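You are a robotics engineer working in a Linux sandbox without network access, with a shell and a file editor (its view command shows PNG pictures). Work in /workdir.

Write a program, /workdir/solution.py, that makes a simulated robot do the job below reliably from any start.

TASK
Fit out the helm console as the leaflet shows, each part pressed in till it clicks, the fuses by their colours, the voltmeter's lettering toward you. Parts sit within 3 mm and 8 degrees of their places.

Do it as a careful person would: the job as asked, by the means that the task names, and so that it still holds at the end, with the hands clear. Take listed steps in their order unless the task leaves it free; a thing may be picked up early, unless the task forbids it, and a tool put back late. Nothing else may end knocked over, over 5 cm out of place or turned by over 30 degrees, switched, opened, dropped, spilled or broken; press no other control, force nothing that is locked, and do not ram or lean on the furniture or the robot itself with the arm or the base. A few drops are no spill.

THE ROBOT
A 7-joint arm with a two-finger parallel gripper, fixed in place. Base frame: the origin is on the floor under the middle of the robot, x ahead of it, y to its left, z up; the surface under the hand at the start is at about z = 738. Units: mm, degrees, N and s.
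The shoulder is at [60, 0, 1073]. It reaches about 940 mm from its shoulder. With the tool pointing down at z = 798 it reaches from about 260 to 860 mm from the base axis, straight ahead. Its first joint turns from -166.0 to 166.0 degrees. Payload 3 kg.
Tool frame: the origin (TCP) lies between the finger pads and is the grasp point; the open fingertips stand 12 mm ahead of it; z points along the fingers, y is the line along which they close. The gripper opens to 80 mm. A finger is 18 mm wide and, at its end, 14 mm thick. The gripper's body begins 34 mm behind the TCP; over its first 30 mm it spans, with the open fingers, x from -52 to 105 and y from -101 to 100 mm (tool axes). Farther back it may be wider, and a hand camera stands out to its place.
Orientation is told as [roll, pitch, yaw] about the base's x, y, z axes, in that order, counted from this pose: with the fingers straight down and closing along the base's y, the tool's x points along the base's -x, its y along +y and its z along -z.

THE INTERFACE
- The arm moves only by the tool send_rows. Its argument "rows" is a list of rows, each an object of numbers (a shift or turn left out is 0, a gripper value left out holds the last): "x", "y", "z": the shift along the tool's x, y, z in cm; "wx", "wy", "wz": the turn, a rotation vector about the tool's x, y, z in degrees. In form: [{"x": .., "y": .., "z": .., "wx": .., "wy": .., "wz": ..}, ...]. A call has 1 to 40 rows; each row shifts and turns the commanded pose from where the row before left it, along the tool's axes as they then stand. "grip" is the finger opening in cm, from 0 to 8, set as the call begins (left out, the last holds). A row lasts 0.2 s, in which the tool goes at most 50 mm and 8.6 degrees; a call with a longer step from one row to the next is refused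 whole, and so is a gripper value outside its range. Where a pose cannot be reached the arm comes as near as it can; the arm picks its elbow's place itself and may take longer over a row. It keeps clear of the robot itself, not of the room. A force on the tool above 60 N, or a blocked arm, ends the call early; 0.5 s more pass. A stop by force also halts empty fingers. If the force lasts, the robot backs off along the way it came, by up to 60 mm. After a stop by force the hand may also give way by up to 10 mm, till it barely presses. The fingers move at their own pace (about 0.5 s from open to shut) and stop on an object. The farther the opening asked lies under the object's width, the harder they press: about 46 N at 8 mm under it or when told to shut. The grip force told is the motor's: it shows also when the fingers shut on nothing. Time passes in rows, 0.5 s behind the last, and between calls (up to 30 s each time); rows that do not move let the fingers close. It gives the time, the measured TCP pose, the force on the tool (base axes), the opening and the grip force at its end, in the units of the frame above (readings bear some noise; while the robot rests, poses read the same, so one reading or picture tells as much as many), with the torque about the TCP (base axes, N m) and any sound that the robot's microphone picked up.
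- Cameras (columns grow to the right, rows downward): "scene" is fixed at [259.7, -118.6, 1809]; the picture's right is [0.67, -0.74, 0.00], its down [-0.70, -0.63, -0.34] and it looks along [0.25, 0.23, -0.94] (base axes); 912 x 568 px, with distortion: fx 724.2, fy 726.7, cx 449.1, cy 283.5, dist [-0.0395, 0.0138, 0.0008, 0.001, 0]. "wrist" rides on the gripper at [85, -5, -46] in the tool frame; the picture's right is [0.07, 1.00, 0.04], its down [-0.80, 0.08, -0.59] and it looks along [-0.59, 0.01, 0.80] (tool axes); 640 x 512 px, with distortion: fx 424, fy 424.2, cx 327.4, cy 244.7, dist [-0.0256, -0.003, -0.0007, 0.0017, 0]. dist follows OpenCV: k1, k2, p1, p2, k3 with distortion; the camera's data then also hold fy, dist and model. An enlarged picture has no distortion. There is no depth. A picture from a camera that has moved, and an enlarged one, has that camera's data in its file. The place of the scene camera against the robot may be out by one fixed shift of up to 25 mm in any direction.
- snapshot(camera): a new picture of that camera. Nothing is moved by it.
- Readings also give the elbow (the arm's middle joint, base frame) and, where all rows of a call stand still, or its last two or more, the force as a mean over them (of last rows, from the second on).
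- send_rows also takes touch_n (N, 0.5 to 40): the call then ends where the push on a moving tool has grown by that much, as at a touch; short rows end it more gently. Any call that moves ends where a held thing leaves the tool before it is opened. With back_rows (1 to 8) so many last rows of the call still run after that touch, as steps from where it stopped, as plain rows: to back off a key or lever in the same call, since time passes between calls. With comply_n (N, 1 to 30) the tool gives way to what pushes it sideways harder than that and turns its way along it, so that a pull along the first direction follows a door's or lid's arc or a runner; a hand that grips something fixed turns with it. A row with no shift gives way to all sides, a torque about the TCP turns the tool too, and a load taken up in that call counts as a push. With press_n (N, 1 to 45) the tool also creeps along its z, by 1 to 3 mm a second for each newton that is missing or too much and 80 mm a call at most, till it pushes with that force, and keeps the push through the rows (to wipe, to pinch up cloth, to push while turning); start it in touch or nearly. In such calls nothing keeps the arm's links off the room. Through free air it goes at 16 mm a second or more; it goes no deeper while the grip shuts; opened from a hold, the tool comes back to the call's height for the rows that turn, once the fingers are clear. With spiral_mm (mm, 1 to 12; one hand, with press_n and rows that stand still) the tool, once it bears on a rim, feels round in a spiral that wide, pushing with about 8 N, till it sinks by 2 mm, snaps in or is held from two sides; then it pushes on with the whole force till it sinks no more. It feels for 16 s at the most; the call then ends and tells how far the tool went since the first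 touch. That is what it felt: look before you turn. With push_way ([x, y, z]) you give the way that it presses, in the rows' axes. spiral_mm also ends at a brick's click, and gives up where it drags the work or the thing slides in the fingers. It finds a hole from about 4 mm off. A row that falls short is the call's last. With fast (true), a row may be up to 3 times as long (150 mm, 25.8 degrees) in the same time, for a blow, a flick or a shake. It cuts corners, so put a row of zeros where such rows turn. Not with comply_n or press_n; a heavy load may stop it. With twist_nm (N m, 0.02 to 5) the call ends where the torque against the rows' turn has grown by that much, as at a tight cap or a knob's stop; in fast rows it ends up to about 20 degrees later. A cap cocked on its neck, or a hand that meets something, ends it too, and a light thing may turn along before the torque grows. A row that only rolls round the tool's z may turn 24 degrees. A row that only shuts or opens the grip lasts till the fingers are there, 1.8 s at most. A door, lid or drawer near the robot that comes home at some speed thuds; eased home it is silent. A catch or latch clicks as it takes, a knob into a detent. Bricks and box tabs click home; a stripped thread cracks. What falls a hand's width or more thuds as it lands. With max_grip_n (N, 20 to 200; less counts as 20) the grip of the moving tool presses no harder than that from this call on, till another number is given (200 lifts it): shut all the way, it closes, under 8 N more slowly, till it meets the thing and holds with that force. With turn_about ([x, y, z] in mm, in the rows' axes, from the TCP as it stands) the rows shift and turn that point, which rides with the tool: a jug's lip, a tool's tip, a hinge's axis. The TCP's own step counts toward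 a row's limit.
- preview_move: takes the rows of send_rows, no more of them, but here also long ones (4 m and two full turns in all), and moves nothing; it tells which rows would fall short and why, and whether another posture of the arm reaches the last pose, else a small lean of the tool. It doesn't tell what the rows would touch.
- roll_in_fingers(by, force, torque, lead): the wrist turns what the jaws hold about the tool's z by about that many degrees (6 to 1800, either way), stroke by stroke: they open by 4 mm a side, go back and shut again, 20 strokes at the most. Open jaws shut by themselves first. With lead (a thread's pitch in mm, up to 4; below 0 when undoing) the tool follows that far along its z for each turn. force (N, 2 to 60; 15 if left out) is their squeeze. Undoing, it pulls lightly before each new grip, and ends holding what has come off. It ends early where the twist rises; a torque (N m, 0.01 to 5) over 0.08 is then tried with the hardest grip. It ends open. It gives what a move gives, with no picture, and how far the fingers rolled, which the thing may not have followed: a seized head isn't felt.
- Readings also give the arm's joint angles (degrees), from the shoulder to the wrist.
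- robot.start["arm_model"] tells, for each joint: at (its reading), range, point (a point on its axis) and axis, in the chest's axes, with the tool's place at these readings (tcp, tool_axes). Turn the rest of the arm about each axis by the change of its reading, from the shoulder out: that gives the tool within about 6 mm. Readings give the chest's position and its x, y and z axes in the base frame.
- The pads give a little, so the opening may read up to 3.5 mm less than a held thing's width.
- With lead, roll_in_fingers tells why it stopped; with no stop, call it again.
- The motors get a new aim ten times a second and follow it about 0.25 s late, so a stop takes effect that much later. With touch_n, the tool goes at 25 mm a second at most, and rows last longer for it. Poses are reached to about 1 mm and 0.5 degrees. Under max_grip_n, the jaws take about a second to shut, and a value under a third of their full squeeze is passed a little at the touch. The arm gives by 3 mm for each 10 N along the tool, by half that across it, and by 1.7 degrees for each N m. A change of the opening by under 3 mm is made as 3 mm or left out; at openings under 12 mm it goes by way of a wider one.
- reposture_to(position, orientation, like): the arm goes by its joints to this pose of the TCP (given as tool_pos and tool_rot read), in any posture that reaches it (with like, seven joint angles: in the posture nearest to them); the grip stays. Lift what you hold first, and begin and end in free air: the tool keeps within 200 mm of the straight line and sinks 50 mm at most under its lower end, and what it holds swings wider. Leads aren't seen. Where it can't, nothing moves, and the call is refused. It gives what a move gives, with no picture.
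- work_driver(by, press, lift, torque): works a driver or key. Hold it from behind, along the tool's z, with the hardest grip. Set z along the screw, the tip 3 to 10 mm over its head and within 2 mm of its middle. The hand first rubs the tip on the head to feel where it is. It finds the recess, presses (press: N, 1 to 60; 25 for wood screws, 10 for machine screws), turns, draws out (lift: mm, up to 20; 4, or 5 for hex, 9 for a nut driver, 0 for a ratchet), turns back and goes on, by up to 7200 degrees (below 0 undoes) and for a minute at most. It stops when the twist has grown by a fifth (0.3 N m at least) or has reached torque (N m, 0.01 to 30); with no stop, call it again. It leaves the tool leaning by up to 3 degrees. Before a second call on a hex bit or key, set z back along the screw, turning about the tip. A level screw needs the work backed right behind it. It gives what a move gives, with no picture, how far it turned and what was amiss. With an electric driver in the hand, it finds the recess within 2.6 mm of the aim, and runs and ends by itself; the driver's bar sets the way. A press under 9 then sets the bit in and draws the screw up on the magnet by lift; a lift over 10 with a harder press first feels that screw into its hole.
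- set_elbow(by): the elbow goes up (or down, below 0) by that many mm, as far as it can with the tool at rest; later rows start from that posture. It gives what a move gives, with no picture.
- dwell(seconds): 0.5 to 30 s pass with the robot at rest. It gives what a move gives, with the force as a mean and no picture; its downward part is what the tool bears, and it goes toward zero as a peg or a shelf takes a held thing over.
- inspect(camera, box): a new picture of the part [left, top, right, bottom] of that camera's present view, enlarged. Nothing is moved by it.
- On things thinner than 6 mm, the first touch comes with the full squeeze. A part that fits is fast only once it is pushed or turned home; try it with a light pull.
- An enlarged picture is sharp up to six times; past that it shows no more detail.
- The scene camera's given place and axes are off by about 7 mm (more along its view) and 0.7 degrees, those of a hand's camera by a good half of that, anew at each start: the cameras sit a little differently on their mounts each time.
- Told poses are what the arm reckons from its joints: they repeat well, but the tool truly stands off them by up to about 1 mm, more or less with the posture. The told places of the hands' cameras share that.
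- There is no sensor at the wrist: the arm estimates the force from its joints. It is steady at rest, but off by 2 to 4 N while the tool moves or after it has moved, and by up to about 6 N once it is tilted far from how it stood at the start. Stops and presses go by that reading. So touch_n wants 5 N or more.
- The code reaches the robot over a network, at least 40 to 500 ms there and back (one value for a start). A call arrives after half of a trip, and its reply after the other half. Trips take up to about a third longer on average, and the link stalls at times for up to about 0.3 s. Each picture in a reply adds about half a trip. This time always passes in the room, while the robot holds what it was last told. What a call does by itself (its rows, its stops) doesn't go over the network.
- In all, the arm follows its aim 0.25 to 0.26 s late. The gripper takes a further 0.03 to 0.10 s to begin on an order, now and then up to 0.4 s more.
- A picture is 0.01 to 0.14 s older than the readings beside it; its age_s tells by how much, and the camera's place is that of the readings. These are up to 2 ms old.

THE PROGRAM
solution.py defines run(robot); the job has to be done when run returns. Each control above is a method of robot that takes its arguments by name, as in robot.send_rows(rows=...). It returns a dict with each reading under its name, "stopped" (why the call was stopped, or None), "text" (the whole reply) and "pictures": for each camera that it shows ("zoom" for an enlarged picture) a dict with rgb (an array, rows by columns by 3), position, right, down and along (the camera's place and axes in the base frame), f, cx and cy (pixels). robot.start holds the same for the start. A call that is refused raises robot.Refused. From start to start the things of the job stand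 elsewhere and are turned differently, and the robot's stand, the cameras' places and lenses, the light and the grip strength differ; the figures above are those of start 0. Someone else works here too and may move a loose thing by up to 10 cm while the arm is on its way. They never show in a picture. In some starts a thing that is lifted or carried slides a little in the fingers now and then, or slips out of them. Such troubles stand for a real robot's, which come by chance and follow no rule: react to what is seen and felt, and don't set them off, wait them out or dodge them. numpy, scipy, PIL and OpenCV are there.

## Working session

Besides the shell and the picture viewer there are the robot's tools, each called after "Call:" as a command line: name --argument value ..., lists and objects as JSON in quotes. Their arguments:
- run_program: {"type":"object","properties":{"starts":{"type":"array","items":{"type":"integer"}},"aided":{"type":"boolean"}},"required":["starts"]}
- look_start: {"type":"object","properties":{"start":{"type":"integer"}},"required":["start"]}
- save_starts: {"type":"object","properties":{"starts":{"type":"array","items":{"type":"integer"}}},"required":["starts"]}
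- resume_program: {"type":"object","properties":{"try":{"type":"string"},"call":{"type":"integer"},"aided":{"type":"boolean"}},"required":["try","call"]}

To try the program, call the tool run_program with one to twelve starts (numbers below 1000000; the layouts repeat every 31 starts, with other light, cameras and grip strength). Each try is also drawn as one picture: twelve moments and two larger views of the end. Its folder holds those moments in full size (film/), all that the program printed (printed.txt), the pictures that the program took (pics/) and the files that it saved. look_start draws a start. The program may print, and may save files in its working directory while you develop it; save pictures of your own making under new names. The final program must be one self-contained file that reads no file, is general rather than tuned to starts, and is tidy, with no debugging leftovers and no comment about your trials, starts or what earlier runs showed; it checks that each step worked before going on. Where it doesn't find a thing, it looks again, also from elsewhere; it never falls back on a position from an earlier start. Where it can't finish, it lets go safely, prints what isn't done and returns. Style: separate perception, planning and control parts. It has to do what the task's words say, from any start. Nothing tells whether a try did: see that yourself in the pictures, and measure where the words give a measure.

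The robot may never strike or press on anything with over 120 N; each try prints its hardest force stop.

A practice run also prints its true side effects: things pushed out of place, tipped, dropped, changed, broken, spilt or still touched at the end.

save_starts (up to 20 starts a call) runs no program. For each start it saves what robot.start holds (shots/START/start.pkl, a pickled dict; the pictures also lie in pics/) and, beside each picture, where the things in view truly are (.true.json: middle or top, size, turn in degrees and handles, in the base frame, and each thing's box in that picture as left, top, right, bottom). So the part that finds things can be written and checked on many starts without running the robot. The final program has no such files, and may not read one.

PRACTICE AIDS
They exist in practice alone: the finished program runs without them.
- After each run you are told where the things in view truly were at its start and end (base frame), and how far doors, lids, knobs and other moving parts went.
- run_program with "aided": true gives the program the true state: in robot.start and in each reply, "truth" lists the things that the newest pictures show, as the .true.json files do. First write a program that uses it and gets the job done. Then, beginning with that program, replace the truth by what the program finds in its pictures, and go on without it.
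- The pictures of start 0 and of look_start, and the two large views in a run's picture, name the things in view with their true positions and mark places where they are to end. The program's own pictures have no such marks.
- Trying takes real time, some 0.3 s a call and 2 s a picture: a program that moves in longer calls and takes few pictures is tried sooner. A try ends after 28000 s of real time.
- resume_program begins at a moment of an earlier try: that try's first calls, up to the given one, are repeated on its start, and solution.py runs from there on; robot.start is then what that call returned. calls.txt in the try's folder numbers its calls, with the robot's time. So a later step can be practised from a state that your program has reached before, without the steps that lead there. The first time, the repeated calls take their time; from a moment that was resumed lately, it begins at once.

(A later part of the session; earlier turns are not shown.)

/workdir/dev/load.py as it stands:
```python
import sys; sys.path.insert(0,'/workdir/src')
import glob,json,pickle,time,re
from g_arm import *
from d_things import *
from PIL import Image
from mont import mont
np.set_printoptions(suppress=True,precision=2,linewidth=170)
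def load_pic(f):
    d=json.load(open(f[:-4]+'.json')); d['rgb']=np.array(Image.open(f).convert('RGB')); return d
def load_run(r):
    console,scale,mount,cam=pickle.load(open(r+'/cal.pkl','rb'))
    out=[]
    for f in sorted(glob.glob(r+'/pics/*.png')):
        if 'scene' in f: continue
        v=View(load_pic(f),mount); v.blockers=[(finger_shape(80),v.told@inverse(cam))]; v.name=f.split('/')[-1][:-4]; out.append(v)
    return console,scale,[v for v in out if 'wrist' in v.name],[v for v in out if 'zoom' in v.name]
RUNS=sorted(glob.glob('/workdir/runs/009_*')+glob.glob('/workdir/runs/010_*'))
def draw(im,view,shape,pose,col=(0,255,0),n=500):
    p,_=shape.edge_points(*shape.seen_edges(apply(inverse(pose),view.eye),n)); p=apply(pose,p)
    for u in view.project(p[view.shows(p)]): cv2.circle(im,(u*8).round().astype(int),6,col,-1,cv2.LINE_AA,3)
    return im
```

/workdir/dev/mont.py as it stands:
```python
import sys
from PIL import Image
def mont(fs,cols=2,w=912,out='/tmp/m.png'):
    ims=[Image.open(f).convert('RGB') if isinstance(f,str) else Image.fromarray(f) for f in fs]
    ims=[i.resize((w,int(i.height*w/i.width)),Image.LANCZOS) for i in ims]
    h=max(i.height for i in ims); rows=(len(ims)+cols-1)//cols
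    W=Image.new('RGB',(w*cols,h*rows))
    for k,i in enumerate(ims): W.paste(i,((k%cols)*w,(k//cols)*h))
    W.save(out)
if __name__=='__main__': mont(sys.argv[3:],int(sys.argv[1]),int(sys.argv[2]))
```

```bash
cd /workdir; P=runs/045_start254/pics; python3 dev/mont.py 4 400 $P/344_wrist.png $P/345_zoom.png $P/353_zoom.png $P/359_wrist.png $P/368_wrist.png $P/369_zoom.png $P/376_zoom.png $P/381_wrist.png $P/390_wrist.png $P/391_zoom.png $P/398_zoom.png $P/403_wrist.png $P/412_wrist.png $P/413_zoom.png $P/420_zoom.png $P/425_wrist.png; cat dev/trace.py; cat dev/ck.py; cat dev/rs
```

```text
import time as _time, pickle as _pickle
np.set_printoptions(suppress=True, precision=1, linewidth=170)
_LOG = open('log.txt', 'w')
_STATE = {'pic': 0, 'call': 0}
def log(*a):
    print(f"[{_STATE['call']}]", *a, file=_LOG, flush=True)
class _Robot:
    def __init__(self, robot):
        self._r, self.start, self.Refused = robot, robot.start, robot.Refused
    def __getattr__(self, name):
        def call(**k):
            r = getattr(self._r, name)(**k)
            _STATE['call'] += 1
            if 'tool_pos' in r:
                extra = {a: b for a, b in r.items() if a not in self.start and a != 'truth' and 'mean' not in a and 'joints allow' not in a and 'stopped in' not in a and 'so far' not in a}
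                log('   ', name[:4], {a: round(b, 2) for a, b in k.items() if a in ('touch_n', 'press_n', 'spiral_mm', 'grip', 'comply_n')} or '', np.array(r['tool_pos']), 'F', np.array(r['force']), 'gap', r['finger_gap'], (r['stopped'] or '').split(';')[0].replace('the force on the tool changed by as much as was asked', 'touch'), extra or '')
            if 'truth' in r: _STATE['truth'] = r['truth']; _pickle.dump((_STATE['call'], r['truth']), open('truth.pk', 'ab'))
            return r
        return call
def _wrap(owner, name, after=None, before=None):
    f = owner[name] if isinstance(owner, dict) else getattr(owner, name)
    def g(*a, **k):
        if before: before(*a, **k)
        t = _time.process_time()
        r = f(*a, **k)
        _STATE['dt'] = round(_time.process_time() - t, 1)
        if after: after(r, *a, **k)
        return r
    owner.__setitem__(name, g) if isinstance(owner, dict) else setattr(owner, name, g)
def _overlay(view, shape, poses, tag):
    im = view.rgb.copy()
    for pose, col in zip(poses, ((255, 0, 255), (0, 255, 0))):
        p = apply(pose, shape.edge_points(*shape.seen_edges(apply(inverse(pose), view.eye), 1500 if shape.radius > 100 else 400))[0])
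        for u in view.project(p[view.shows(p)]): cv2.circle(im, (u * 8).round().astype(int), 9, col, -1, cv2.LINE_AA, 3)
    cv2.putText(im, f"{_STATE['call']} {tag}", (5, 28), 0, 1, (255, 255, 0), 2)
    cv2.imwrite(f"dbg_{_STATE['call']:04d}_{tag.split()[0]}.jpg", im[..., ::-1])
def _lean(T): return round(angle_between(T[:3, 2], -Z))
def _plan(r, p):
    log('PLAN', p.seat, apply(inverse(p.bench.console), p.thing.middle), 'up', p.thing.pose[2, :3], r and (('drag', _lean(r.tool), r.way, r.rakes) if isinstance(r, Drag) else (r.to_seat, 'w', round(r.grasp.width), 'lean', _lean(r.tool), _lean(r.place.pose @ r.grasp.tool), 'cost', np.array([r.grasp.cost, r.pick.cost, r.place.cost, r.cost]), 'proud', round(float(r.place.proud), 1))), _STATE['dt'], 's')
_wrap(PartPlanner, 'plan', _plan)
def _inhand(r, view, shape, pose, tool, downs):
    usual = len(downs)
    _pickle.dump((_STATE['call'], _STATE['job'].arm.held.kind.name, pose, tool, _STATE['job'].arm.gap, usual, r), open('inhand.pk', 'ab'))
    log('INHAND', difference(np.eye(4), inverse(tool) @ r[0] @ inverse(pose) @ tool), 'origin', r[0][:3, 3] - pose[:3, 3], round(r[1], 2)); _overlay(view, shape, (pose, r[0]), 'hand %.2f' % r[1])
_wrap(globals(), 'fit_in_hand', _inhand)
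_wrap(Fitter, 'sight_console', lambda r, f: log('CONSOLE', apply(r, f.arm.pose[:3, 3]) - f.arm.pose[:3, 3]))
_wrap(Bench, 'confirm', lambda r, b, t, e: log('CONFIRM', t.kind.name, r, difference(_STATE['p'], t.pose)), lambda b, t, e: _STATE.update(p=t.pose))
_wrap(Bench, 'add', lambda r, b, t: log('ADD', t.colour, t.kind and t.kind.name, apply(inverse(b.console), t.middle), round(t.score, 2), t.shape.high * 2 if not t.kind else t.pose[2, :3]))
for _n in ('take', 'set_down', 'insert', 'press', 'drag', 'pluck'):
    _wrap(Fitter, _n, lambda r, *a, n=_n: log('END', n, r), lambda *a, n=_n: log('BEGIN', n))
_wrap(Fitter, 'line_up', lambda r, f, p, g: log('HOME', r[1][:3, 3], p.seat, 'lean', _lean(r[1]), 'proud', round(float(r[0].proud), 1), 'entry', round(p.kind.entry, 1)))
_wrap(PartPlanner, 'to_press', lambda r, p, *j: r and log('HOME', r.pose[:3, 3], p.seat, 'press'))
_wrap(Fitter, 'tap', lambda r, f, h, p: log('TAP', f.arm.held.kind.name, h[:3, 3], 'below rim %.1f' % (f.arm.held.kind.entry - r)))
_wrap(globals(), 'calibrate', lambda r, v, *a: log('CALIB', len(v), r[0][:3, 3], round(r[1], 4), difference(np.eye(4), r[2]).round(2).tolist(), round(r[3], 2)))
def _stray(r, b, view, seat):
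    log('STRAY', r and (apply(inverse(b.console), r.middle), r.shape.high * 2))
    if r: _overlay(view, r.shape, (r.pose,), 'stray')
_wrap(Bench, 'stray', _stray)
_wrap(PartPlanner, 'off_console', lambda r, p: log('PLUCK', r and (round(r.grasp.width), r.grasp.tool[2, 3] - 12, round(r.grasp.cost, 1), round(r.pick.cost, 1)), _STATE['dt']))
_wrap(Job, 'fill', lambda r, j, s: log('SEAT', s, s.done))
_wrap(Scout, 'scan', None, lambda s, p, *a: log('SCAN', apply(inverse(s.bench.console), p), a))
_wrap(Setback, '__init__', lambda r, s, *a: log('SETBACK', *a))
import sys as _sys, types as _types
_home = Job.__module__
_sol = _sys.modules['sol'] = _types.ModuleType('sol')
for _k, _v in list(globals().items()):
    if isinstance(_v, type) and _v.__module__ == _home:
        _v.__module__ = 'sol'; setattr(_sol, _k, _v)
def checkpoint(job, *extra):
    robot, job.arm.robot, lens = job.arm.robot, None, job.arm.lens
    lens.rgb = lens.smooth = None
    fv = job.bench.first_view; keep, fv.smooth = fv.smooth, None
    _pickle.dump((job, *extra), open(f"ck{_STATE['call']:04d}.pkl", 'wb'))
    fv.smooth = keep
    job.arm.robot = robot
_wrap(Job, 'attempt', None, lambda job, *a: (_STATE.update(job=job), checkpoint(job)))
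def restore(robot, path):
    job, *extra = _pickle.load(open(path, 'rb'))
    _STATE.update(call=int(path[-8:-4]), job=job)
    job.arm.robot = _Robot(robot); job.mishaps = (Setback, robot.Refused)
    fv = job.bench.first_view; fv.smooth = cv2.GaussianBlur(fv.rgb.astype(np.float32), (0, 0), 0.9)
    if 'tool_pos' in robot.start: job.arm._read(robot.start)
    if not hasattr(job.arm, 'aim'): job.arm.aim = job.arm.pose
    return job, *extra
_run = run
def run(robot):
    _run(_Robot(robot))
    log('cpu', _time.process_time())
from load import *
import h_job, types
from h_job import *
sys.modules['sol']=h_job
def ck(run,call):
    return pickle.load(open(glob.glob(f'/workdir/runs/{run}*/ck{call:04d}.pkl')[0],'rb'))
lean=lambda T: round(angle_between(T[:3,2],-Z))
class Refused(Exception): pass
#!/bin/bash
# rs run call : build a solution that resumes the job from a checkpoint
f=$(ls /workdir/runs/$1*/ck$(printf %04d $2).pkl)
cat > /tmp/exp.py <<EOT
def run(robot):
    job, *extra = restore(robot, '$f')
    job.work(); job.leave(); job.report()
    log('cpu', _time.process_time())
EOT
cd /workdir; python3 dev/build.py abcdefgh dev/trace.py /tmp/exp.py
```

View /tmp/m.png

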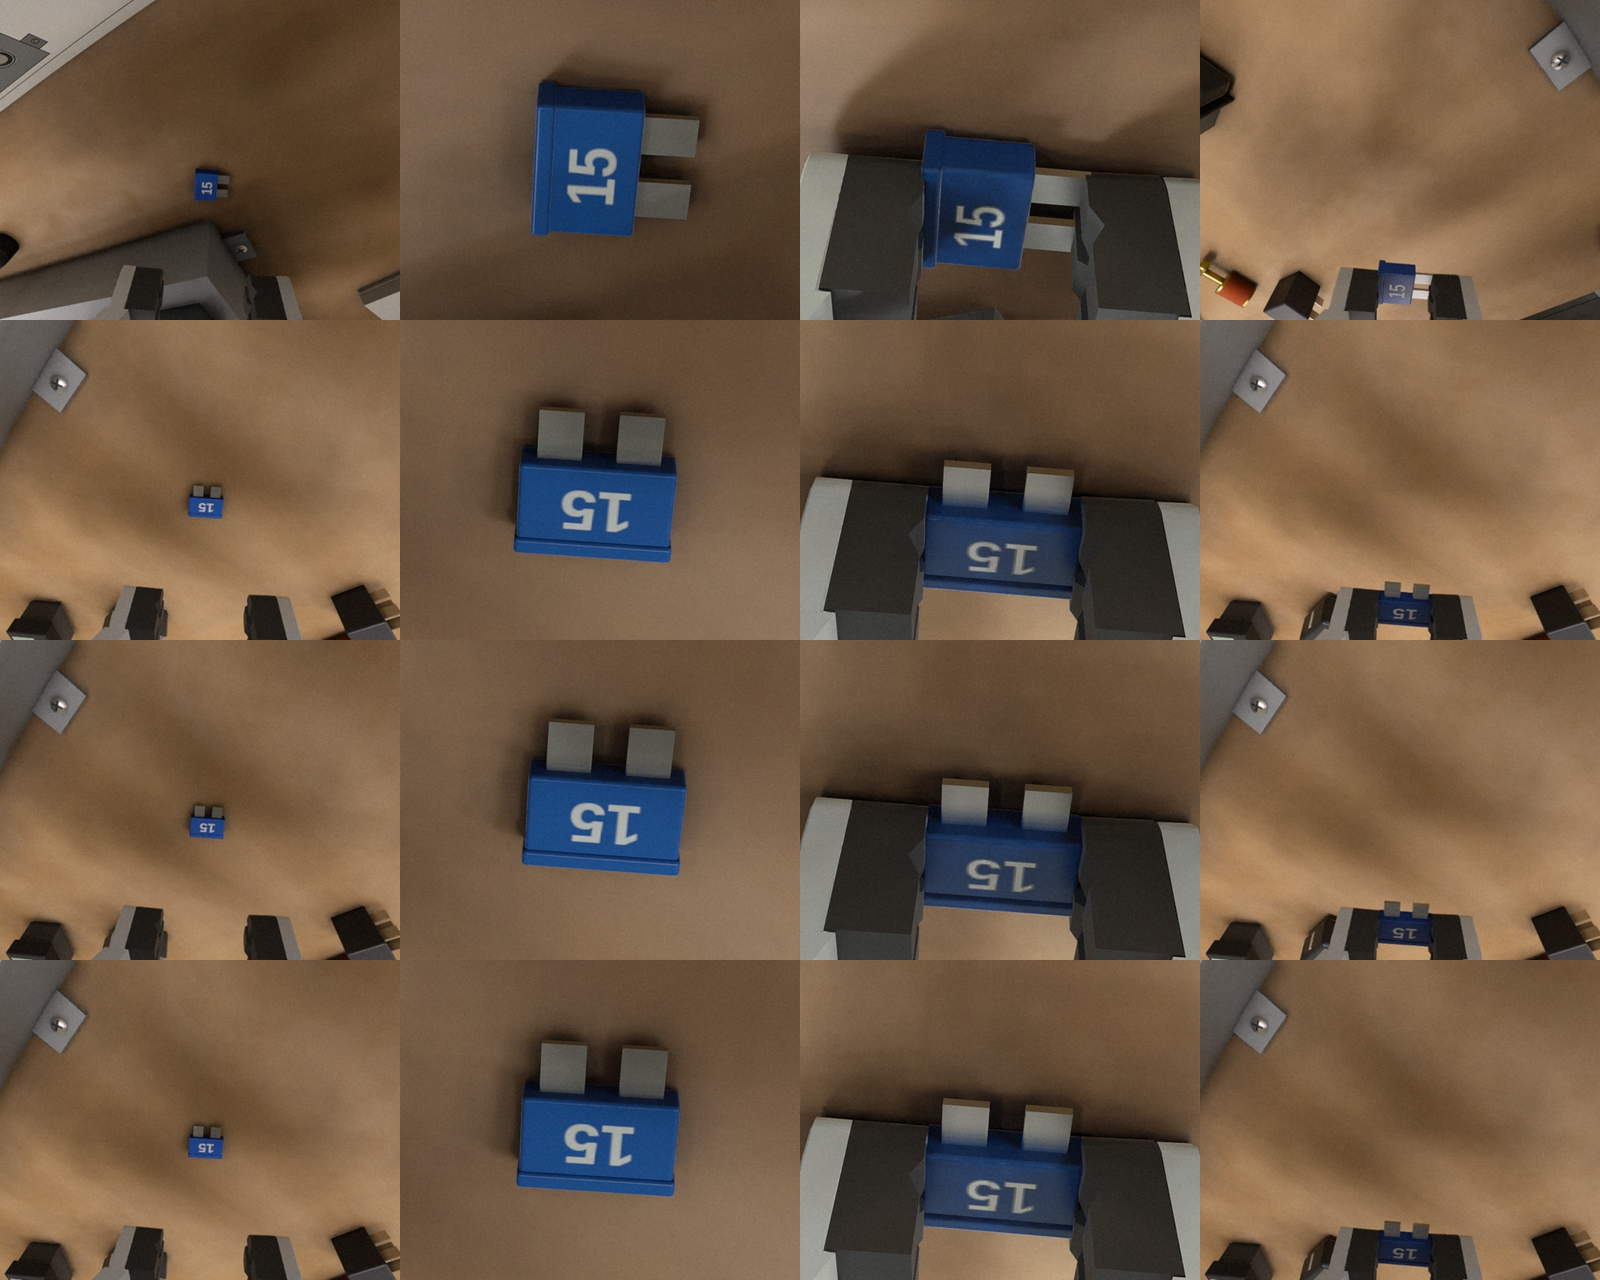

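```bash
cd /workdir; python3 dev/build.py abcdefgh dev/trace.py; cat src/e_planning.py
```

```text
from d_things import *  # BUILD-DROP


# ======================================================================================
# Planning: the robot's body, what is in its way, and its postures
# ======================================================================================

TOOL_DOWN = pose_of(np.diag([-1.0, 1.0, -1.0]))
FINGERTIP, FULL_GAP = 12.0, 80.0
PAD = np.array([(-9, -6), (9, -6), (9, FINGERTIP), (-9, FINGERTIP)])     # its corners' x and z


def skin(front, back, spacing):
    """Points on the front and the sides of a body between two rectangles."""
    sizes = [np.linalg.norm(d) for d in (back[1] - back[0], back[3] - back[0], back[0] - front[0])]
    u, v, w = np.meshgrid(*(np.linspace(0, 1, int(s / spacing) + 2) for s in sizes))
    outer = (u % 1 == 0) | (v % 1 == 0) | (w == 0)
    u, v, w = u[outer, None], v[outer, None], w[outer, None]
    ends = [r[0] + u * (r[1] - r[0]) + v * (r[3] - r[0]) for r in (front, back)]
    return ends[0] + w * (ends[1] - ends[0])


def box_skin(shape, spacing):
    """Points on the box around a shape."""
    size = shape.high - shape.low
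    return skin(*(rectangle(*size[:2], end[2]) for end in (shape.low, shape.high)), spacing)


def finger_ends(gap):
    return [(rectangle(18, 14, FINGERTIP, (0, side * (gap / 2 + 7))),
             rectangle(21, 26, -34, (0, side * (gap / 2 + 13)))) for side in (-1, 1)]


@functools.lru_cache(maxsize=None)
def finger_points(gap):
    return np.vstack([skin(*ends, 5) for ends in finger_ends(gap)])


def finger_shape(gap):
    """The fingers as they hide things from the hand's camera."""
    fingers = [np.vstack(ends) for ends in finger_ends(gap)]
    return Shape([f + 1.2 * np.sign(f - f.mean(0)) for f in fingers])


HAND_POINTS = np.vstack([
    skin(rectangle(39, 196, -34), rectangle(63, 206, -92), 11),
    skin(rectangle(21, 36, -44.5, (-41.5, 0)), rectangle(21, 36, -81, (-41.5, 0)), 9),
    apply(shift(84.3, 0, -55.3) @ turn(Y, -34),
          skin(rectangle(25, 25, 0), rectangle(25, 25, -25), 7))])


class Obstacles:
    """Boxes above a table."""

    def __init__(self, table_z, boxes):
        self.table_z = table_z
        self.backs = np.array([inverse(pose) for pose, _ in boxes]).reshape(-1, 4, 4)
        self.halves = np.array([half for _, half in boxes]).reshape(-1, 3)

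    def _distances(self, points, which):
        backs = self.backs[which]
        local = points @ backs[:, :3, :3].transpose(0, 2, 1) + backs[:, None, :3, 3]
        beyond = np.abs(local) - self.halves[which, None]
        return np.linalg.norm(np.maximum(beyond, 0), axis=2) + np.minimum(beyond.max(2), 0)

    def gap(self, points, radii=0.0, cap=30.0):
        """The least distance of points or balls from the boxes, up to cap."""
        middle = points.mean(0, keepdims=True)
        span = np.max(np.linalg.norm(points - middle, axis=1) + radii)
        near = self._distances(middle, slice(None))[:, 0] < span + cap
        return (self._distances(points, near) - radii).min(initial=cap)

    def hand_gap(self, tool, opening, graze=0.0):
        """The hand's distance from the boxes; only the fingers may touch the table.

        graze: how much nearer the fingers may come than the rest of the hand.
        """
        body, fingers = apply(tool, HAND_POINTS), apply(tool, finger_points(round(opening)))
        if min(body[:, 2].min() - 1, fingers[:, 2].min() + 0.5) < self.table_z:
            return -1.0
        return min(self.gap(fingers) + graze, self.gap(body))

    def swept_gap(self, tool, opening, offset, least):
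        """The hand's least distance on a straight shift; it stops at the first one under least."""
        gap = np.inf
        for share in np.linspace(0, 1, int(np.linalg.norm(offset) / 15) + 2):
            gap = min(gap, self.hand_gap(shift(share * offset) @ tool, opening))
            if gap < least:
                break
        return gap

    @classmethod
    def of(cls, bench, without=None):
        """All that stands on the bench and around it."""
        fixed = [(bench.shape, bench.console), (bench.feet, bench.console)]
        things = [(t.shape, t.pose) for t in bench.loose + bench.fitted if t is not without]
        return cls(bench.table_z, bench.room.boxes + [
            box_around(solid, pose) for shape, pose in fixed + things for solid in shape.solids])


class ArmModel:
    """The arm's kinematics and springiness, and balls that cover its links."""

    JOINT_GIVE = np.array([0.45] * 4 + [1.7] * 3) * 1e-6      # radians per N mm
    TOOL_GIVE = np.array([0.17, 0.17, 0.32])                  # mm per N

    def __init__(self, start):
        model = start['arm_model']
        chest = pose_of(np.array(start['chest axes']).T, start['chest position'])
        self.zero = np.array(model['at'])
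        self.low, self.high = np.array(model['range']).T
        self.points = apply(chest, model['point'])
        self.axes = unit(model['axis']) @ chest[:3, :3].T
        self.tool = reading_pose(start)
        self.shoulder = self.points[0]
        self.crosses = np.cross(np.eye(3), self.axes[:, None])
        (_, shoulder, upper, elbow, wrist, _, flange), axes = self.points, self.axes
        balls = [(2, shoulder + k * (upper - shoulder), 70) for k in (0.6, 1.0)]
        balls += [(2, elbow + k * axes[3], 68) for k in (-55, 55)]
        balls += [(3, wrist - k * axes[4], 64) for k in (384, 310, 235)]
        balls += [(4, wrist - back * axes[4] + out * axes[5], radius) for back, out, radius
                  in ((190, 45, 55), (130, 80, 42), (65, 85, 44), (0, 75, 57), (0, 0, 57))]
        balls += [(5, flange - k * axes[6], 53) for k in (75, 110, 145)]
        balls += [(6, apply(self.tool, at), radius) for at, radius
                  in (((0, 0, -135), 47), ((-43, -43, -122), 28), ((0, 85, -110), 22))]
        self.links, self.centres, self.radii = (np.array(column) for column in zip(*balls))
        self.barred = []        # postures to which no way was found

    def is_barred(self, joints):
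        return any(np.abs(joints - other).max() < 6 for other in self.barred)

    def frames(self, joints):
        """The links' motions since the start, for rows of joint angles: (rows, 7, 4, 4)."""
        a = np.radians(np.atleast_2d(joints) - self.zero)[..., None, None]
        frames = np.tile(np.eye(4), a.shape)
        frames[..., :3, :3] += (np.sin(a) * self.crosses
                                + (1 - np.cos(a)) * (self.crosses @ self.crosses))
        frames[..., :3, 3] = self.points - (frames[..., :3, :3] @ self.points[..., None])[..., 0]
        for k in range(1, 7):
            frames[:, k] = frames[:, k - 1] @ frames[:, k]
        return frames

    def tool_poses(self, joints):
        return self.frames(joints)[:, 6] @ self.tool

    def balls(self, joints):
        frames = self.frames(joints)[:, self.links]
        return (frames[..., :3, :3] @ self.centres[..., None])[..., 0] + frames[..., :3, 3]

    def effects(self, frames):
        """The tool's shift and turn for a radian of each joint: (rows, 7, 6)."""
        axes = (frames[..., :3, :3] @ self.axes[..., None])[..., 0]
        points = (frames[..., :3, :3] @ self.points[..., None])[..., 0] + frames[..., :3, 3]
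        return np.dstack([np.cross(axes, (frames[:, 6:] @ self.tool)[..., :3, 3] - points), axes])

    def give(self, joints, way):
        """How the tool shifts and turns for each newton that pushes it along a way."""
        frames = self.frames(joints)
        effects, axes = self.effects(frames)[0], (frames[0, 6] @ self.tool)[:3, :3]
        six = (effects[:, :3] @ way * self.JOINT_GIVE) @ effects
        return np.hstack([six[:3] + axes @ (way @ axes * self.TOOL_GIVE), np.degrees(six[3:])])

    def solve(self, tool, seeds):
        """Joint angles near each seed that give a tool pose; only valid rows are returned."""
        joints = np.array(seeds, float, ndmin=2)
        ease = np.array([1, 1, 0.05, 1, 1, 1, 4])
        for _ in range(30):
            frames = self.frames(joints)
            now = frames[:, 6] @ self.tool
            spin = Rotation.from_matrix(tool[:3, :3] @ now[:, :3, :3].transpose(0, 2, 1))
            error = np.hstack([(tool[:3, 3] - now[:, :3, 3]) / 300, spin.as_rotvec()])
            reached = np.linalg.norm(error, axis=1) < 1e-3
            if reached.all():
                break
            effect = self.effects(frames) / (300, 300, 300, 1, 1, 1)
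            eased = effect * ease[:, None]
            step = np.degrees(eased @ np.linalg.solve(
                effect.transpose(0, 2, 1) @ eased + 1e-3 * np.eye(6), error[..., None]))[..., 0]
            joints += step / np.maximum(1, np.abs(step[:, :6]).max(1, keepdims=True) / 20)
            joints[:, 3] = np.maximum(joints[:, 3], 33)         # short of the stretched elbow
        joints = (joints - self.low + 10) % 360 + self.low - 10
        return joints[reached & np.all((joints > self.low + 4) & (joints < self.high - 4), axis=1)]

    def strain(self, joints):
        """How awkward postures are: near their limits, stretched or twisted."""
        joints = np.atleast_2d(joints)
        room = np.minimum(joints - self.low, self.high - joints)
        return (np.sum(np.maximum(0, 1 - room / 18) ** 2, axis=1) * 3
                + np.maximum(0, (60 - joints[:, 3]) / 18) ** 2
                + (joints[:, 2] / 50) ** 2 + (joints[:, 4] / 110) ** 4)

    def postures(self, tool):
        """The elbow-up postures for a tool pose, easiest first."""
        bearing = heading(apply(tool, (0, 0, -200)) - self.shoulder)
        joints = self.solve(tool, [(bearing - 0.8 * swivel, 30, swivel, 105, roll, 45, -45)
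                                   for swivel in (0, -25, 25, -50, 50) for roll in (-40, 40)])
        joints = joints[(joints[:, 1] > -35) & (np.abs(joints[:, 2]) < 70)
                        & (np.abs(joints[:, 4]) < 140)]
        return joints[np.argsort(self.strain(joints))]


def reading_pose(reading):
    spin = Rotation.from_euler('xyz', reading['tool_rot'], degrees=True).as_matrix()
    return pose_of(spin, reading['tool_pos']) @ TOOL_DOWN


class Motion:
    """Finds postures and routes that keep the arm off the obstacles."""

    ARM_MARGIN = 10

    def __init__(self, model, obstacles):
        self.model, self.obstacles = model, obstacles

    def arm_is_clear(self, joints):
        centres, radii = self.model.balls(joints)[0], self.model.radii
        forearm = self.model.links > 3
        from_column = np.linalg.norm((centres - self.model.shoulder)[:, :2], axis=1) - radii
        return (self.obstacles.gap(centres, radii) > self.ARM_MARGIN
                and np.min(centres[:, 2] - radii) > self.obstacles.table_z + self.ARM_MARGIN
                and from_column[forearm].min() > 130 and not self.model.is_barred(joints))

    def follow(self, joints, tool):
        """The posture that a short straight move to a tool pose leads to, or None."""
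        found = self.model.solve(tool, joints)
        if len(found) and np.abs(found[0] - joints).max() < 50 and self.arm_is_clear(found[0]):
            return found[0]
        return None

    def posture(self, tool, offset=(0, 0, 0)):
        """A clear posture at an offset from a tool pose, from which the arm can go on to it.

        Gives the posture and its strain, or None.
        """
        for joints in self.model.postures(tool):
            if self.arm_is_clear(joints):
                above = self.follow(joints, shift(offset) @ tool)
                if above is not None:
                    return above, self.model.strain([joints, above]).max()
        return None

    def clearance(self, joints, opening, load):
        """How far the arm, the hand and its load are from everything."""
        hand = np.vstack([HAND_POINTS[::3], finger_points(round(opening))[::5], load])
        points = apply(self.model.tool_poses(joints)[0], hand)
        return min(self.obstacles.gap(points), points[:, 2].min() - self.obstacles.table_z,
                   self.obstacles.gap(self.model.balls(joints)[0], self.model.radii) + 8)

    def leg_is_clear(self, start, end, opening, load):
        needed = min(16, self.clearance(start, opening, load) - 0.5,
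                     max(self.clearance(end, opening, load) - 0.5, 1))
        steps = np.linspace(start, end, int(np.abs(end - start).max() / 2.5) + 3)
        return all(self.clearance(joints, opening, load) >= needed for joints in steps[1:])

    def _raised(self, joints):
        """Postures with the tool lifted straight up, or up and towards the robot."""
        tool = self.model.tool_poses(joints)[0]
        inward = unit((self.model.shoulder - tool[:3, 3]) * (1, 1, 0))
        for way in (Z, Z + 0.7 * inward):
            found = joints
            for height in (45, 90, 150, 240):
                found = self.follow(found, shift(height * way) @ tool)
                if found is None:
                    break
                yield found

    def _hubs(self, start, goal):
        """Postures with the tool pointing down near the robot, where it has room to turn."""
        foot = shift(self.model.shoulder[:2], self.obstacles.table_z)
        for reach, height in ((450, 150), (400, 330)):
            for hub in self.model.postures(foot @ shift(reach, 0, height) @ TOOL_DOWN)[:1]:
                for first, last in itertools.product(np.linspace(start, goal, 3), repeat=2):
                    yield np.hstack([first[0], hub[1:6], last[6]])

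    def route(self, start, goal, opening, load):
        """Postures to pass through on the way to the goal, or None; load is in tool axes."""
        if self.leg_is_clear(start, goal, opening, load):
            return [goal]
        vias = [via for via in (*self._raised(start), *self._raised(goal), *self._hubs(start, goal))
                if self.clearance(via, opening, load) > 8]
        stops = np.array([start, goal, *vias])
        turns = (stops[:, None] - stops) * (1, 1, 1, 1, 0.5, 0.5, 0.3)
        lengths = np.linalg.norm(turns, axis=2) + 15

        @functools.cache
        def is_clear(a, b):
            return self.leg_is_clear(stops[a], stops[b], opening, load)

        while (onward := dijkstra(lengths, indices=1, return_predecessors=True)[1])[0] >= 0:
            path = [0]
            while path[-1] != 1 and is_clear(path[-1], onward[path[-1]]):
                path.append(onward[path[-1]])
            if path[-1] == 1:
                return list(stops[path[1:]])
            lengths[onward[path[-1]], path[-1]] = np.inf
        return None

    def viewpoints(self, camera, target, distance, lean=Z, spin=0.0):
        """Postures from which the hand's camera faces a target, best first.

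        The camera is wanted in the direction lean from the target, and turned by spin from the
        arm's own plane.
        """
        bearing = heading(target - self.model.shoulder)
        options = []
        for tilt, side, yaw in itertools.product((0, 10, 20, 30, 42), (0, -50, 50), (0, -35, 35)):
            way = apply(turn(apply(turn(Z, bearing + side), Y), -tilt), unit(lean))
            right = unit(np.cross(way, apply(turn(Z, bearing + spin + yaw), X)))
            eye = pose_of(np.column_stack([right, np.cross(right, way), -way]),
                          target + distance * way)
            if tilt or not side:
                options.append((tilt + abs(side) / 12 + abs(yaw) / 4, eye @ inverse(camera)))
        for _, tool in sorted(options, key=lambda option: option[0]):
            found = self.obstacles.hand_gap(tool, FULL_GAP) > 20 and self.posture(tool)
            if found and found[1] < 2:
                yield found[0]
```

Call:
run_program --starts '[254]'

```text
start 254: the program ran to its end; ended at 1359 s after 724 calls; force stops 0; side effects: none; picture: runs/046_start254/film.png
truly, at the start (base frame, mm): lamp rocker middle [354.0, 743.0, 745.0], turned 153.0 degrees; lamp rocker middle [340.0, 634.0, 745.0], turned 135.0 degrees; lamp rocker middle [299.0, 327.0, 745.0], turned 43.0 degrees; horn rocker middle [505.0, 574.0, 745.0], turned -76.0 degrees; voltmeter middle [426.0, 640.0, 748.0], turned -99.0 degrees; power outlet barrel middle [408.0, 811.0, 754.0], turned -58.0 degrees; main switch grip middle [484.0, 137.0, 749.0], turned -127.0 degrees; cube relay middle [155.0, 625.0, 747.0], turned -150.0 degrees; cube relay middle [213.0, 375.0, 747.0], turned -164.0 degrees; terminal boot middle [728.0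, 18.0, 743.0], turned -67.0 degrees; terminal boot middle [585.0, 476.0, 743.0], turned 87.0 degrees; blade fuse middle [731.0, 215.0, 735.0], turned -52.0 degrees; blade fuse middle [694.0, 322.0, 735.0], turned -81.0 degrees; blade fuse middle [612.0, 55.0, 735.0], turned 81.0 degrees; blade fuse middle [581.0, 232.0, 735.0], turned 94.0 degrees; blade fuse middle [556.0, 93.0, 735.0], turned -26.0 degrees
truly, at the end (base frame, mm): lamp rocker middle [354.0, 743.0, 745.0], turned 153.0 degrees; lamp rocker middle [340.0, 634.0, 745.0], turned 135.0 degrees; lamp rocker middle [299.0, 327.0, 745.0], turned 43.0 degrees; horn rocker middle [505.0, 574.0, 745.0], turned -76.0 degrees; voltmeter middle [426.0, 640.0, 748.0], turned -99.0 degrees; power outlet barrel middle [408.0, 811.0, 754.0], turned -58.0 degrees; main switch grip middle [484.0, 137.0, 749.0], turned -127.0 degrees; cube relay middle [155.0, 625.0, 747.0], turned -150.0 degrees; cube relay middle [213.0, 375.0, 747.0], turned -164.0 degrees; terminal boot middle [728.0, 18.0, 743.0], turned -67.0 degrees; terminal boot middle [585.0, 476.0, 743.0], turned 87.0 degrees; blade fuse middle [522.0, 431.0, 791.0], turned -52.0 degrees; blade fuse middle [267.0, 518.0, 735.0], turned -99.0 degrees; blade fuse middle [506.0, 451.0, 791.0], turned -51.0 degrees; blade fuse middle [474.0, 491.0, 791.0], turned -51.0 degrees; blade fuse middle [538.0, 411.0, 791.0], turned -52.0 degrees
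Not fitted: blue fuse, clear cover, black relay, black relay, red switch grip, black voltmeter, red boot, black boot, black rocker, black rocker, black rocker, red rocker, black outlet
```

```bash
cd /workdir; grep -n "PLAN\|SEAT\|CALIB" runs/046*/log.txt | cut -c1-220 | head -30; ls runs/046*/ | grep ck | tr '\n' ' '; cat src/b_kit.py | sed -n 1,162p
```

```text
3:[3] CALIB 1 [488.1 367.6 778.3] 1.0805 [-0.03, -0.0, 0.17, 0.1, -0.05, -0.01] 0.85
9:[13] CALIB 5 [488.6 366.2 776.1] 1.0797 [-0.04, -0.78, 1.95, 0.17, -0.26, 0.43] 0.78
15:[21] CALIB 8 [488.6 366.2 775.9] 1.0787 [-0.21, -0.85, 2.41, 0.16, -0.23, 0.38] 0.72
63:[71] PLAN green fuse [ 254.6 -116.   -40.2] up [-1. -0.  0.] (False, 'w', 20, 'lean', 0, 0, 'cost', array([0., 0., 0., 6.]), 'proud', 0.0) 1.2 s
90:[94] PLAN green fuse [ 268.  -155.   -40.6] up [-1.  0.  0.] (True, 'w', 20, 'lean', 49, 33, 'cost', array([3.2, 0. , 1. , 4.2]), 'proud', 0.0) 0.7 s
145:[140] SEAT green fuse True
146:[140] PLAN red fuse [268.3  97.4 -40.1] up [-1. -0.  0.] (False, 'w', 20, 'lean', 0, 0, 'cost', array([0. , 0. , 0. , 6.8]), 'proud', 0.0) 2.3 s
147:[140] PLAN red fuse [161.3  -9.3 -40.3] up [-1. -0.  0.] ('drag', 0, array([-12.1, -58.8,  -0.1]), False) 4.8 s
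173:[162] PLAN red fuse [161.3  -9.3 -40.3] up [-1. -0.  0.] ('drag', 0, array([-12.1, -58.8,  -0.1]), False) 5.1 s
174:[162] PLAN red fuse [ 243.  -105.   -40.6] up [-1.  0.  0.] (True, 'w', 20, 'lean', 49, 33, 'cost', array([3.2, 0.3, 1. , 4.6]), 'proud', 0.0) 1.0 s
233:[212] SEAT red fuse True
234:[212] PLAN yellow fuse [319.1 -95.3 -40.1] up [-1.  0.  0.] (False, 'w', 20, 'lean', 0, 0, 'cost', array([0. , 0. , 0. , 6.3]), 'proud', 0.0) 1.8 s
260:[234] PLAN yellow fuse [ 243.  -180.   -40.6] up [-1.  0.  0.] (True, 'w', 20, 'lean', 49, 33, 'cost', array([3.2, 0. , 1. , 4.2]), 'proud', 0.0) 1.1 s
327:[292] SEAT yellow fuse True
328:[292] PLAN blue fuse [161.3 134.8 -40.3] up [-1. -0.  0.] (False, 'w', 20, 'lean', 2, 2, 'cost', array([2.2, 0.9, 0. , 9.7]), 'proud', 0.0) 1.4 s
354:[314] PLAN blue fuse [-257.   -80.   -40.6] up [-1.  0.  0.] (False, 'w', 20, 'lean', 0, 0, 'cost', array([0. , 0. , 0. , 5.6]), 'proud', 0.0) 1.3 s
379:[335] PLAN blue fuse [-257.   -80.   -40.6] up [-1.  0.  0.] (False, 'w', 20, 'lean', 0, 0, 'cost', array([0. , 0. , 0. , 5.6]), 'proud', 0.0) 1.2 s
404:[356] PLAN blue fuse [-257.   -80.   -40.6] up [-1.  0.  0.] (False, 'w', 20, 'lean', 0, 0, 'cost', array([0. , 0. , 0. , 5.6]), 'proud', 0.0) 1.3 s
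429:[377] PLAN blue fuse [-257.   -80.   -40.6] up [-1.  0.  0.] (False, 'w', 20, 'lean', 0, 0, 'cost', array([0. , 0. , 0. , 5.6]), 'proud', 0.0) 1.5 s
454:[398] PLAN blue fuse [-257.   -80.   -40.6] up [-1.  0.  0.] (False, 'w', 20, 'lean', 0, 0, 'cost', array([0. , 0. , 0. , 5.6]), 'proud', 0.0) 1.3 s
479:[419] PLAN blue fuse [-257.   -80.   -40.6] up [-1.  0.  0.] (False, 'w', 20, 'lean', 0, 0, 'cost', array([0. , 0. , 0. , 5.6]), 'proud', 0.0) 1.3 s
504:[440] PLAN blue fuse [-257.   -80.   -40.6] up [-1.  0.  0.] (False, 'w', 20, 'lean', 0, 0, 'cost', array([0. , 0. , 0. , 5.6]), 'proud', 0.0) 1.2 s
529:[461] PLAN blue fuse [-257.   -80.   -40.6] up [-1.  0.  0.] (False, 'w', 20, 'lean', 0, 0, 'cost', array([0. , 0. , 0. , 5.6]), 'proud', 0.0) 1.3 s
554:[482] PLAN blue fuse [-257.   -80.   -40.6] up [-1.  0.  0.] (False, 'w', 20, 'lean', 0, 0, 'cost', array([0. , 0. , 0. , 5.6]), 'proud', 0.0) 1.2 s
579:[503] PLAN blue fuse [-257.   -80.   -40.6] up [-1.  0.  0.] (False, 'w', 20, 'lean', 0, 0, 'cost', array([0. , 0. , 0. , 5.6]), 'proud', 0.0) 1.2 s
604:[524] PLAN blue fuse [-257.   -80.   -40.6] up [-1.  0.  0.] (False, 'w', 20, 'lean', 0, 0, 'cost', array([0. , 0. , 0. , 5.6]), 'proud', 0.0) 1.3 s
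629:[545] PLAN blue fuse [-257.   -80.   -40.6] up [-1.  0.  0.] (False, 'w', 20, 'lean', 0, 0, 'cost', array([0. , 0. , 0. , 5.6]), 'proud', 0.0) 1.3 s
654:[566] PLAN blue fuse [-257.   -80.   -40.6] up [-1.  0.  0.] (False, 'w', 20, 'lean', 0, 0, 'cost', array([0. , 0. , 0. , 5.6]), 'proud', 0.0) 1.2 s
679:[587] PLAN blue fuse [-257.   -80.   -40.6] up [-1.  0.  0.] (False, 'w', 20, 'lean', 0, 0, 'cost', array([0. , 0. , 0. , 5.6]), 'proud', 0.0) 1.3 s
704:[608] PLAN blue fuse [-257.   -80.   -40.6] up [-1.  0.  0.] (False, 'w', 20, 'lean', 0, 0, 'cost', array([0. , 0. , 0. , 5.6]), 'proud', 0.0) 1.3 s
ck0027.pkl ck0094.pkl ck0140.pkl ck0162.pkl ck0212.pkl ck0234.pkl ck0292.pkl ck0314.pkl ck0335.pkl ck0356.pkl ck0377.pkl ck0398.pkl ck0419.pkl ck0440.pkl ck0461.pkl ck0482.pkl ck0503.pkl ck0524.pkl ck0545.pkl ck0566.pkl ck0587.pkl ck0608.pkl ck0629.pkl ck0644.pkl ck0665.pkl from a_geometry import *  # BUILD-DROP


# ======================================================================================
# The kit at its nominal size; its true scale is measured on the console
# ======================================================================================

PANEL = (276, 196, 40)      # the console's frame: middle of the panel, x right, y back, z up
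FUSE_BLOCK, MAIN_SWITCH, METER_HOLE, OUTLET_HOLE = (-52, 62), (-14, -2), (-92, 3), (97, -57)
FUSE_SLOTS = [(-100 + 24 * k, 62) for k in range(5)]
RELAY_SOCKETS = [(56, 62), (108, 62)]
POSTS = {'red': (56, 3), 'black': (108, 3)}
ROCKER_HOLES = [(-105 + 46 * k, -57) for k in range(4)]
COLOUR_MARKS = [rectangle(16, 4.1, 12.1, (x, 50.1)) for x, _ in FUSE_SLOTS]
CUT_OUTS = ([rectangle(21.8, 37.8, 0, at) for at in ROCKER_HOLES]
            + [rectangle(46.8, 27.2, 0, METER_HOLE), circle(30, 0, OUTLET_HOLE)])
CONSOLE = Shape(
    [block(*PANEL[:2], -PANEL[2], 0), block(40, 36, 0, 13, MAIN_SWITCH),
     block(138, 38, 0, 2.2, FUSE_BLOCK), block(128, 28, 2.2, 12, FUSE_BLOCK)]
    + [block(32, 32, 0, 12, at) for at in RELAY_SOCKETS]
    + [barrel((26, 0), (26, 6), at=at) for at in POSTS.values()]
    + [barrel((6, 6), (6, 20), (4, 21), at=at) for at in POSTS.values()],
    CUT_OUTS + COLOUR_MARKS)
FEET = Shape([block(16, 24, -40, -35, (x, y)) for x in (-146, 146) for y in (-69, 69)])
LEAFLET_SIZE, LEAFLET_LEAN = (424, 304), turn(X, -30)
LEAFLET = Shape([apply(LEAFLET_LEAN, block(LEAFLET_SIZE[0], 2, 0, LEAFLET_SIZE[1]))])
CARD_SLOTS = [(-60 + 30 * k, 0, 12.3) for k in range(5)]


def spigot(width, depth, length, lead):
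    """A box below z = 0 whose lower end is chamfered."""
    return np.vstack([block(width, depth, lead - length, 0),
                      rectangle(width - 3, depth - 3, -length)])


@dataclass(eq=False)
class Kind:
    """A kind of part. Its frame lies on its seat when it is fitted, with z up.

    holds: (axis along which the fingers close, solid that they take or None for the whole).
    finger_floor: how low the fingers may reach on the part while it is being fitted.
    entry: how far it travels from the seat's rim till it is home.
    lead: how far it has to sink from the seat's rim to count as entered.
    play: about how far off its seat it may be aimed and still go in.
    spins: its turns about z that look the same (0 for a round part).
    soft: whether it squashes in a hard grip.
    bladed: whether it goes stiffly from the very mouth of its seat.
    """
    name: str
    shape: Shape
    colours: tuple
    holds: tuple = ()
    finger_floor: float = 0
    entry: float = 0
    lead: float = 0
    play: float = 1.2
    spins: int = 2
    soft: bool = False
    bladed: bool = False

    def scaled(self, factor):
        return replace(self, shape=self.shape.scaled(factor), entry=self.entry * factor,
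                       lead=self.lead * factor, finger_floor=self.finger_floor * factor)

    def twins(self):
        count = self.spins or 12
        return [turn(Z, 360 * k / count) for k in range(count)]

    @property
    def squeeze(self):
        """The force with which the fingers may hold it."""
        return 22 if self.soft else 200

    @property
    def stands(self):
        """Whether its lower end is wide enough to stand on."""
        foot = self.shape.points[self.shape.points[:, 2] < self.shape.low[2] + 0.1]
        return np.ptp(foot[:, :2], axis=0).min() > 4

    def rests(self):
        """The poses in which the part can lie on a level surface at z = 0, upright first."""
        solids = self.shape.solids
        weight = np.average([(s.min(0) + s.max(0)) / 2 for s in solids], axis=0,
                            weights=[ConvexHull(s).volume for s in solids])
        points = np.vstack(solids) - weight
        planes = ConvexHull(points).equations
        downs = [-Z]
        for *down, offset in planes[np.argsort(-planes[:, 3])]:
            across = np.linalg.svd([down])[2][1:]
            feet = (points[points @ down + offset > -0.03] @ across.T).astype(np.float32)
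            if cv2.pointPolygonTest(cv2.convexHull(feet), (0, 0), True) < 0.5 or -offset > 50:
                continue
            if not self.spins:
                down = np.array([np.hypot(*down[:2]), 0, down[2]])
            if all(angle_between(twin[:3, :3] @ down, known) > 20
                   for twin in self.twins() for known in downs):
                downs.append(down)
        poses = [turn(np.cross(Z, d) if abs(d[2]) < 0.999 else Y, angle_between(d, -Z))
                 for d in downs]
        return [shift(-apply(p, self.shape.middle)[:2], -apply(p, self.shape.points)[:, 2].min())
                @ p for p in poses]


KINDS = [
    Kind('fuse', Shape([block(4.45, 18.5, 0, 10.45, radius=0.4),
                        block(5.35, 19.1, 10.45, 12.4, radius=0.4)]
                       + [block(0.85, 5.3, -6.6, 0, (0, y)) for y in (-4.7, 4.7)]),
         ('red', 'yellow', 'green', 'blue'), ((1, 0), (0, 0), (2, None)), -1.8, 6.6, 2.3,
         bladed=True),
    Kind('cover', Shape([block(134.6, 34.6, 0, 27.8)], [rectangle(80, 10, 27.9)]),
         ('clear',), ((1, 0), (2, None)), 11, 9.8, 6.2, play=0.55),
    Kind('relay', Shape([block(27.8, 27.8, 0, 24.8, radius=1.2)]
                        + [block(6.25, 0.85, -10.6, 0, (x, y)) for x in (-6, 6) for y in (-8, 8)]),
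         ('black',), ((1, 0), (0, 0), (2, None)), 3, 10.6, 2.6, bladed=True),
    Kind('switch grip', Shape([spigot(10.2, 16.3, 11.1, 2), barrel((32, 0), (32, 5)),
                               block(10, 32, 5, 21, radius=1.9)]),
         ('red',), ((0, 2), (1, 2), (2, None)), 6, 11.1, 4),
    Kind('voltmeter', Shape([spigot(45, 26, 18, 2.4), block(49.8, 30.8, 0, 11.1, radius=1.4)],
                            [rectangle(40, 17, 11.2, (0, 3.5))]),
         ('black',), ((1, 1), (0, 1), (2, None)), 2.2, 18, 5.5, spins=1),
    Kind('boot', Shape([barrel((21, 0), (21, 13), (19.7, 16.6), (17.8, 18.5), (13, 20))]),
         ('red', 'black'), ((1, 0), (2, None)), 4, 15, 5, play=0.55, spins=0, soft=True),
    Kind('rocker', Shape([spigot(20.2, 36.4, 24.3, 2.3), block(25, 46, 0, 2.9, radius=0.8),
                          block(20.5, 40.1, 2.9, 14.7, radius=3), block(12, 4, 14.7, 15.2)]),
         ('red', 'black'), ((1, 2), (0, 2), (1, 0), (0, 0), (2, None)), 4.3, 24.3, 6),
    Kind('outlet', Shape([barrel((25.4, -25.7), (28.2, -23.3), (28.2, 0)),
                          barrel((37, 0), (37, 3)), barrel((31.3, 3), (31.3, 14.1))],
                         [circle(21, 14.1)]),
         ('black',), ((1, 2), (2, None)), 5, 25.7, 6, spins=0),
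    Kind('fuse card', Shape([block(160, 44, 0, 12)]), ('white',)),
]


@dataclass(eq=False)
class Seat:
    """Where a part of some kind and colour belongs, in the console's frame."""
    kind: Kind
    colour: str
    place: np.ndarray
    part: 'Thing' = None    # what has been set into it
    done: bool = False      # whether that is pressed home

    def __str__(self):
        return f'{self.colour} {self.kind.name}'

    def takes(self, part):
        return part.kind is self.kind and part.colour == self.colour


def leaflet_steps(kinds, scale, fuse_colours):
    """The seats, step by step as the leaflet lists them."""
    steps = [[('fuse', colour, at, 12) for colour, at in zip(fuse_colours, FUSE_SLOTS)][::-1],
             [('cover', 'clear', FUSE_BLOCK, 2.2)],
             [('relay', 'black', at, 12) for at in RELAY_SOCKETS],
             [('switch grip', 'red', MAIN_SWITCH, 13), ('voltmeter', 'black', METER_HOLE, 0)],
             [('boot', colour, at, 6) for colour, at in POSTS.items()],
             [('rocker', colour, at, 0)
              for colour, at in zip(('black', 'black', 'black', 'red'), ROCKER_HOLES)],
             [('outlet', 'black', OUTLET_HOLE, 0)]]
    return [[Seat(kinds[name], colour, scale * np.array([*at, z])) for name, colour, at, z in step]
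            for step in steps]
```

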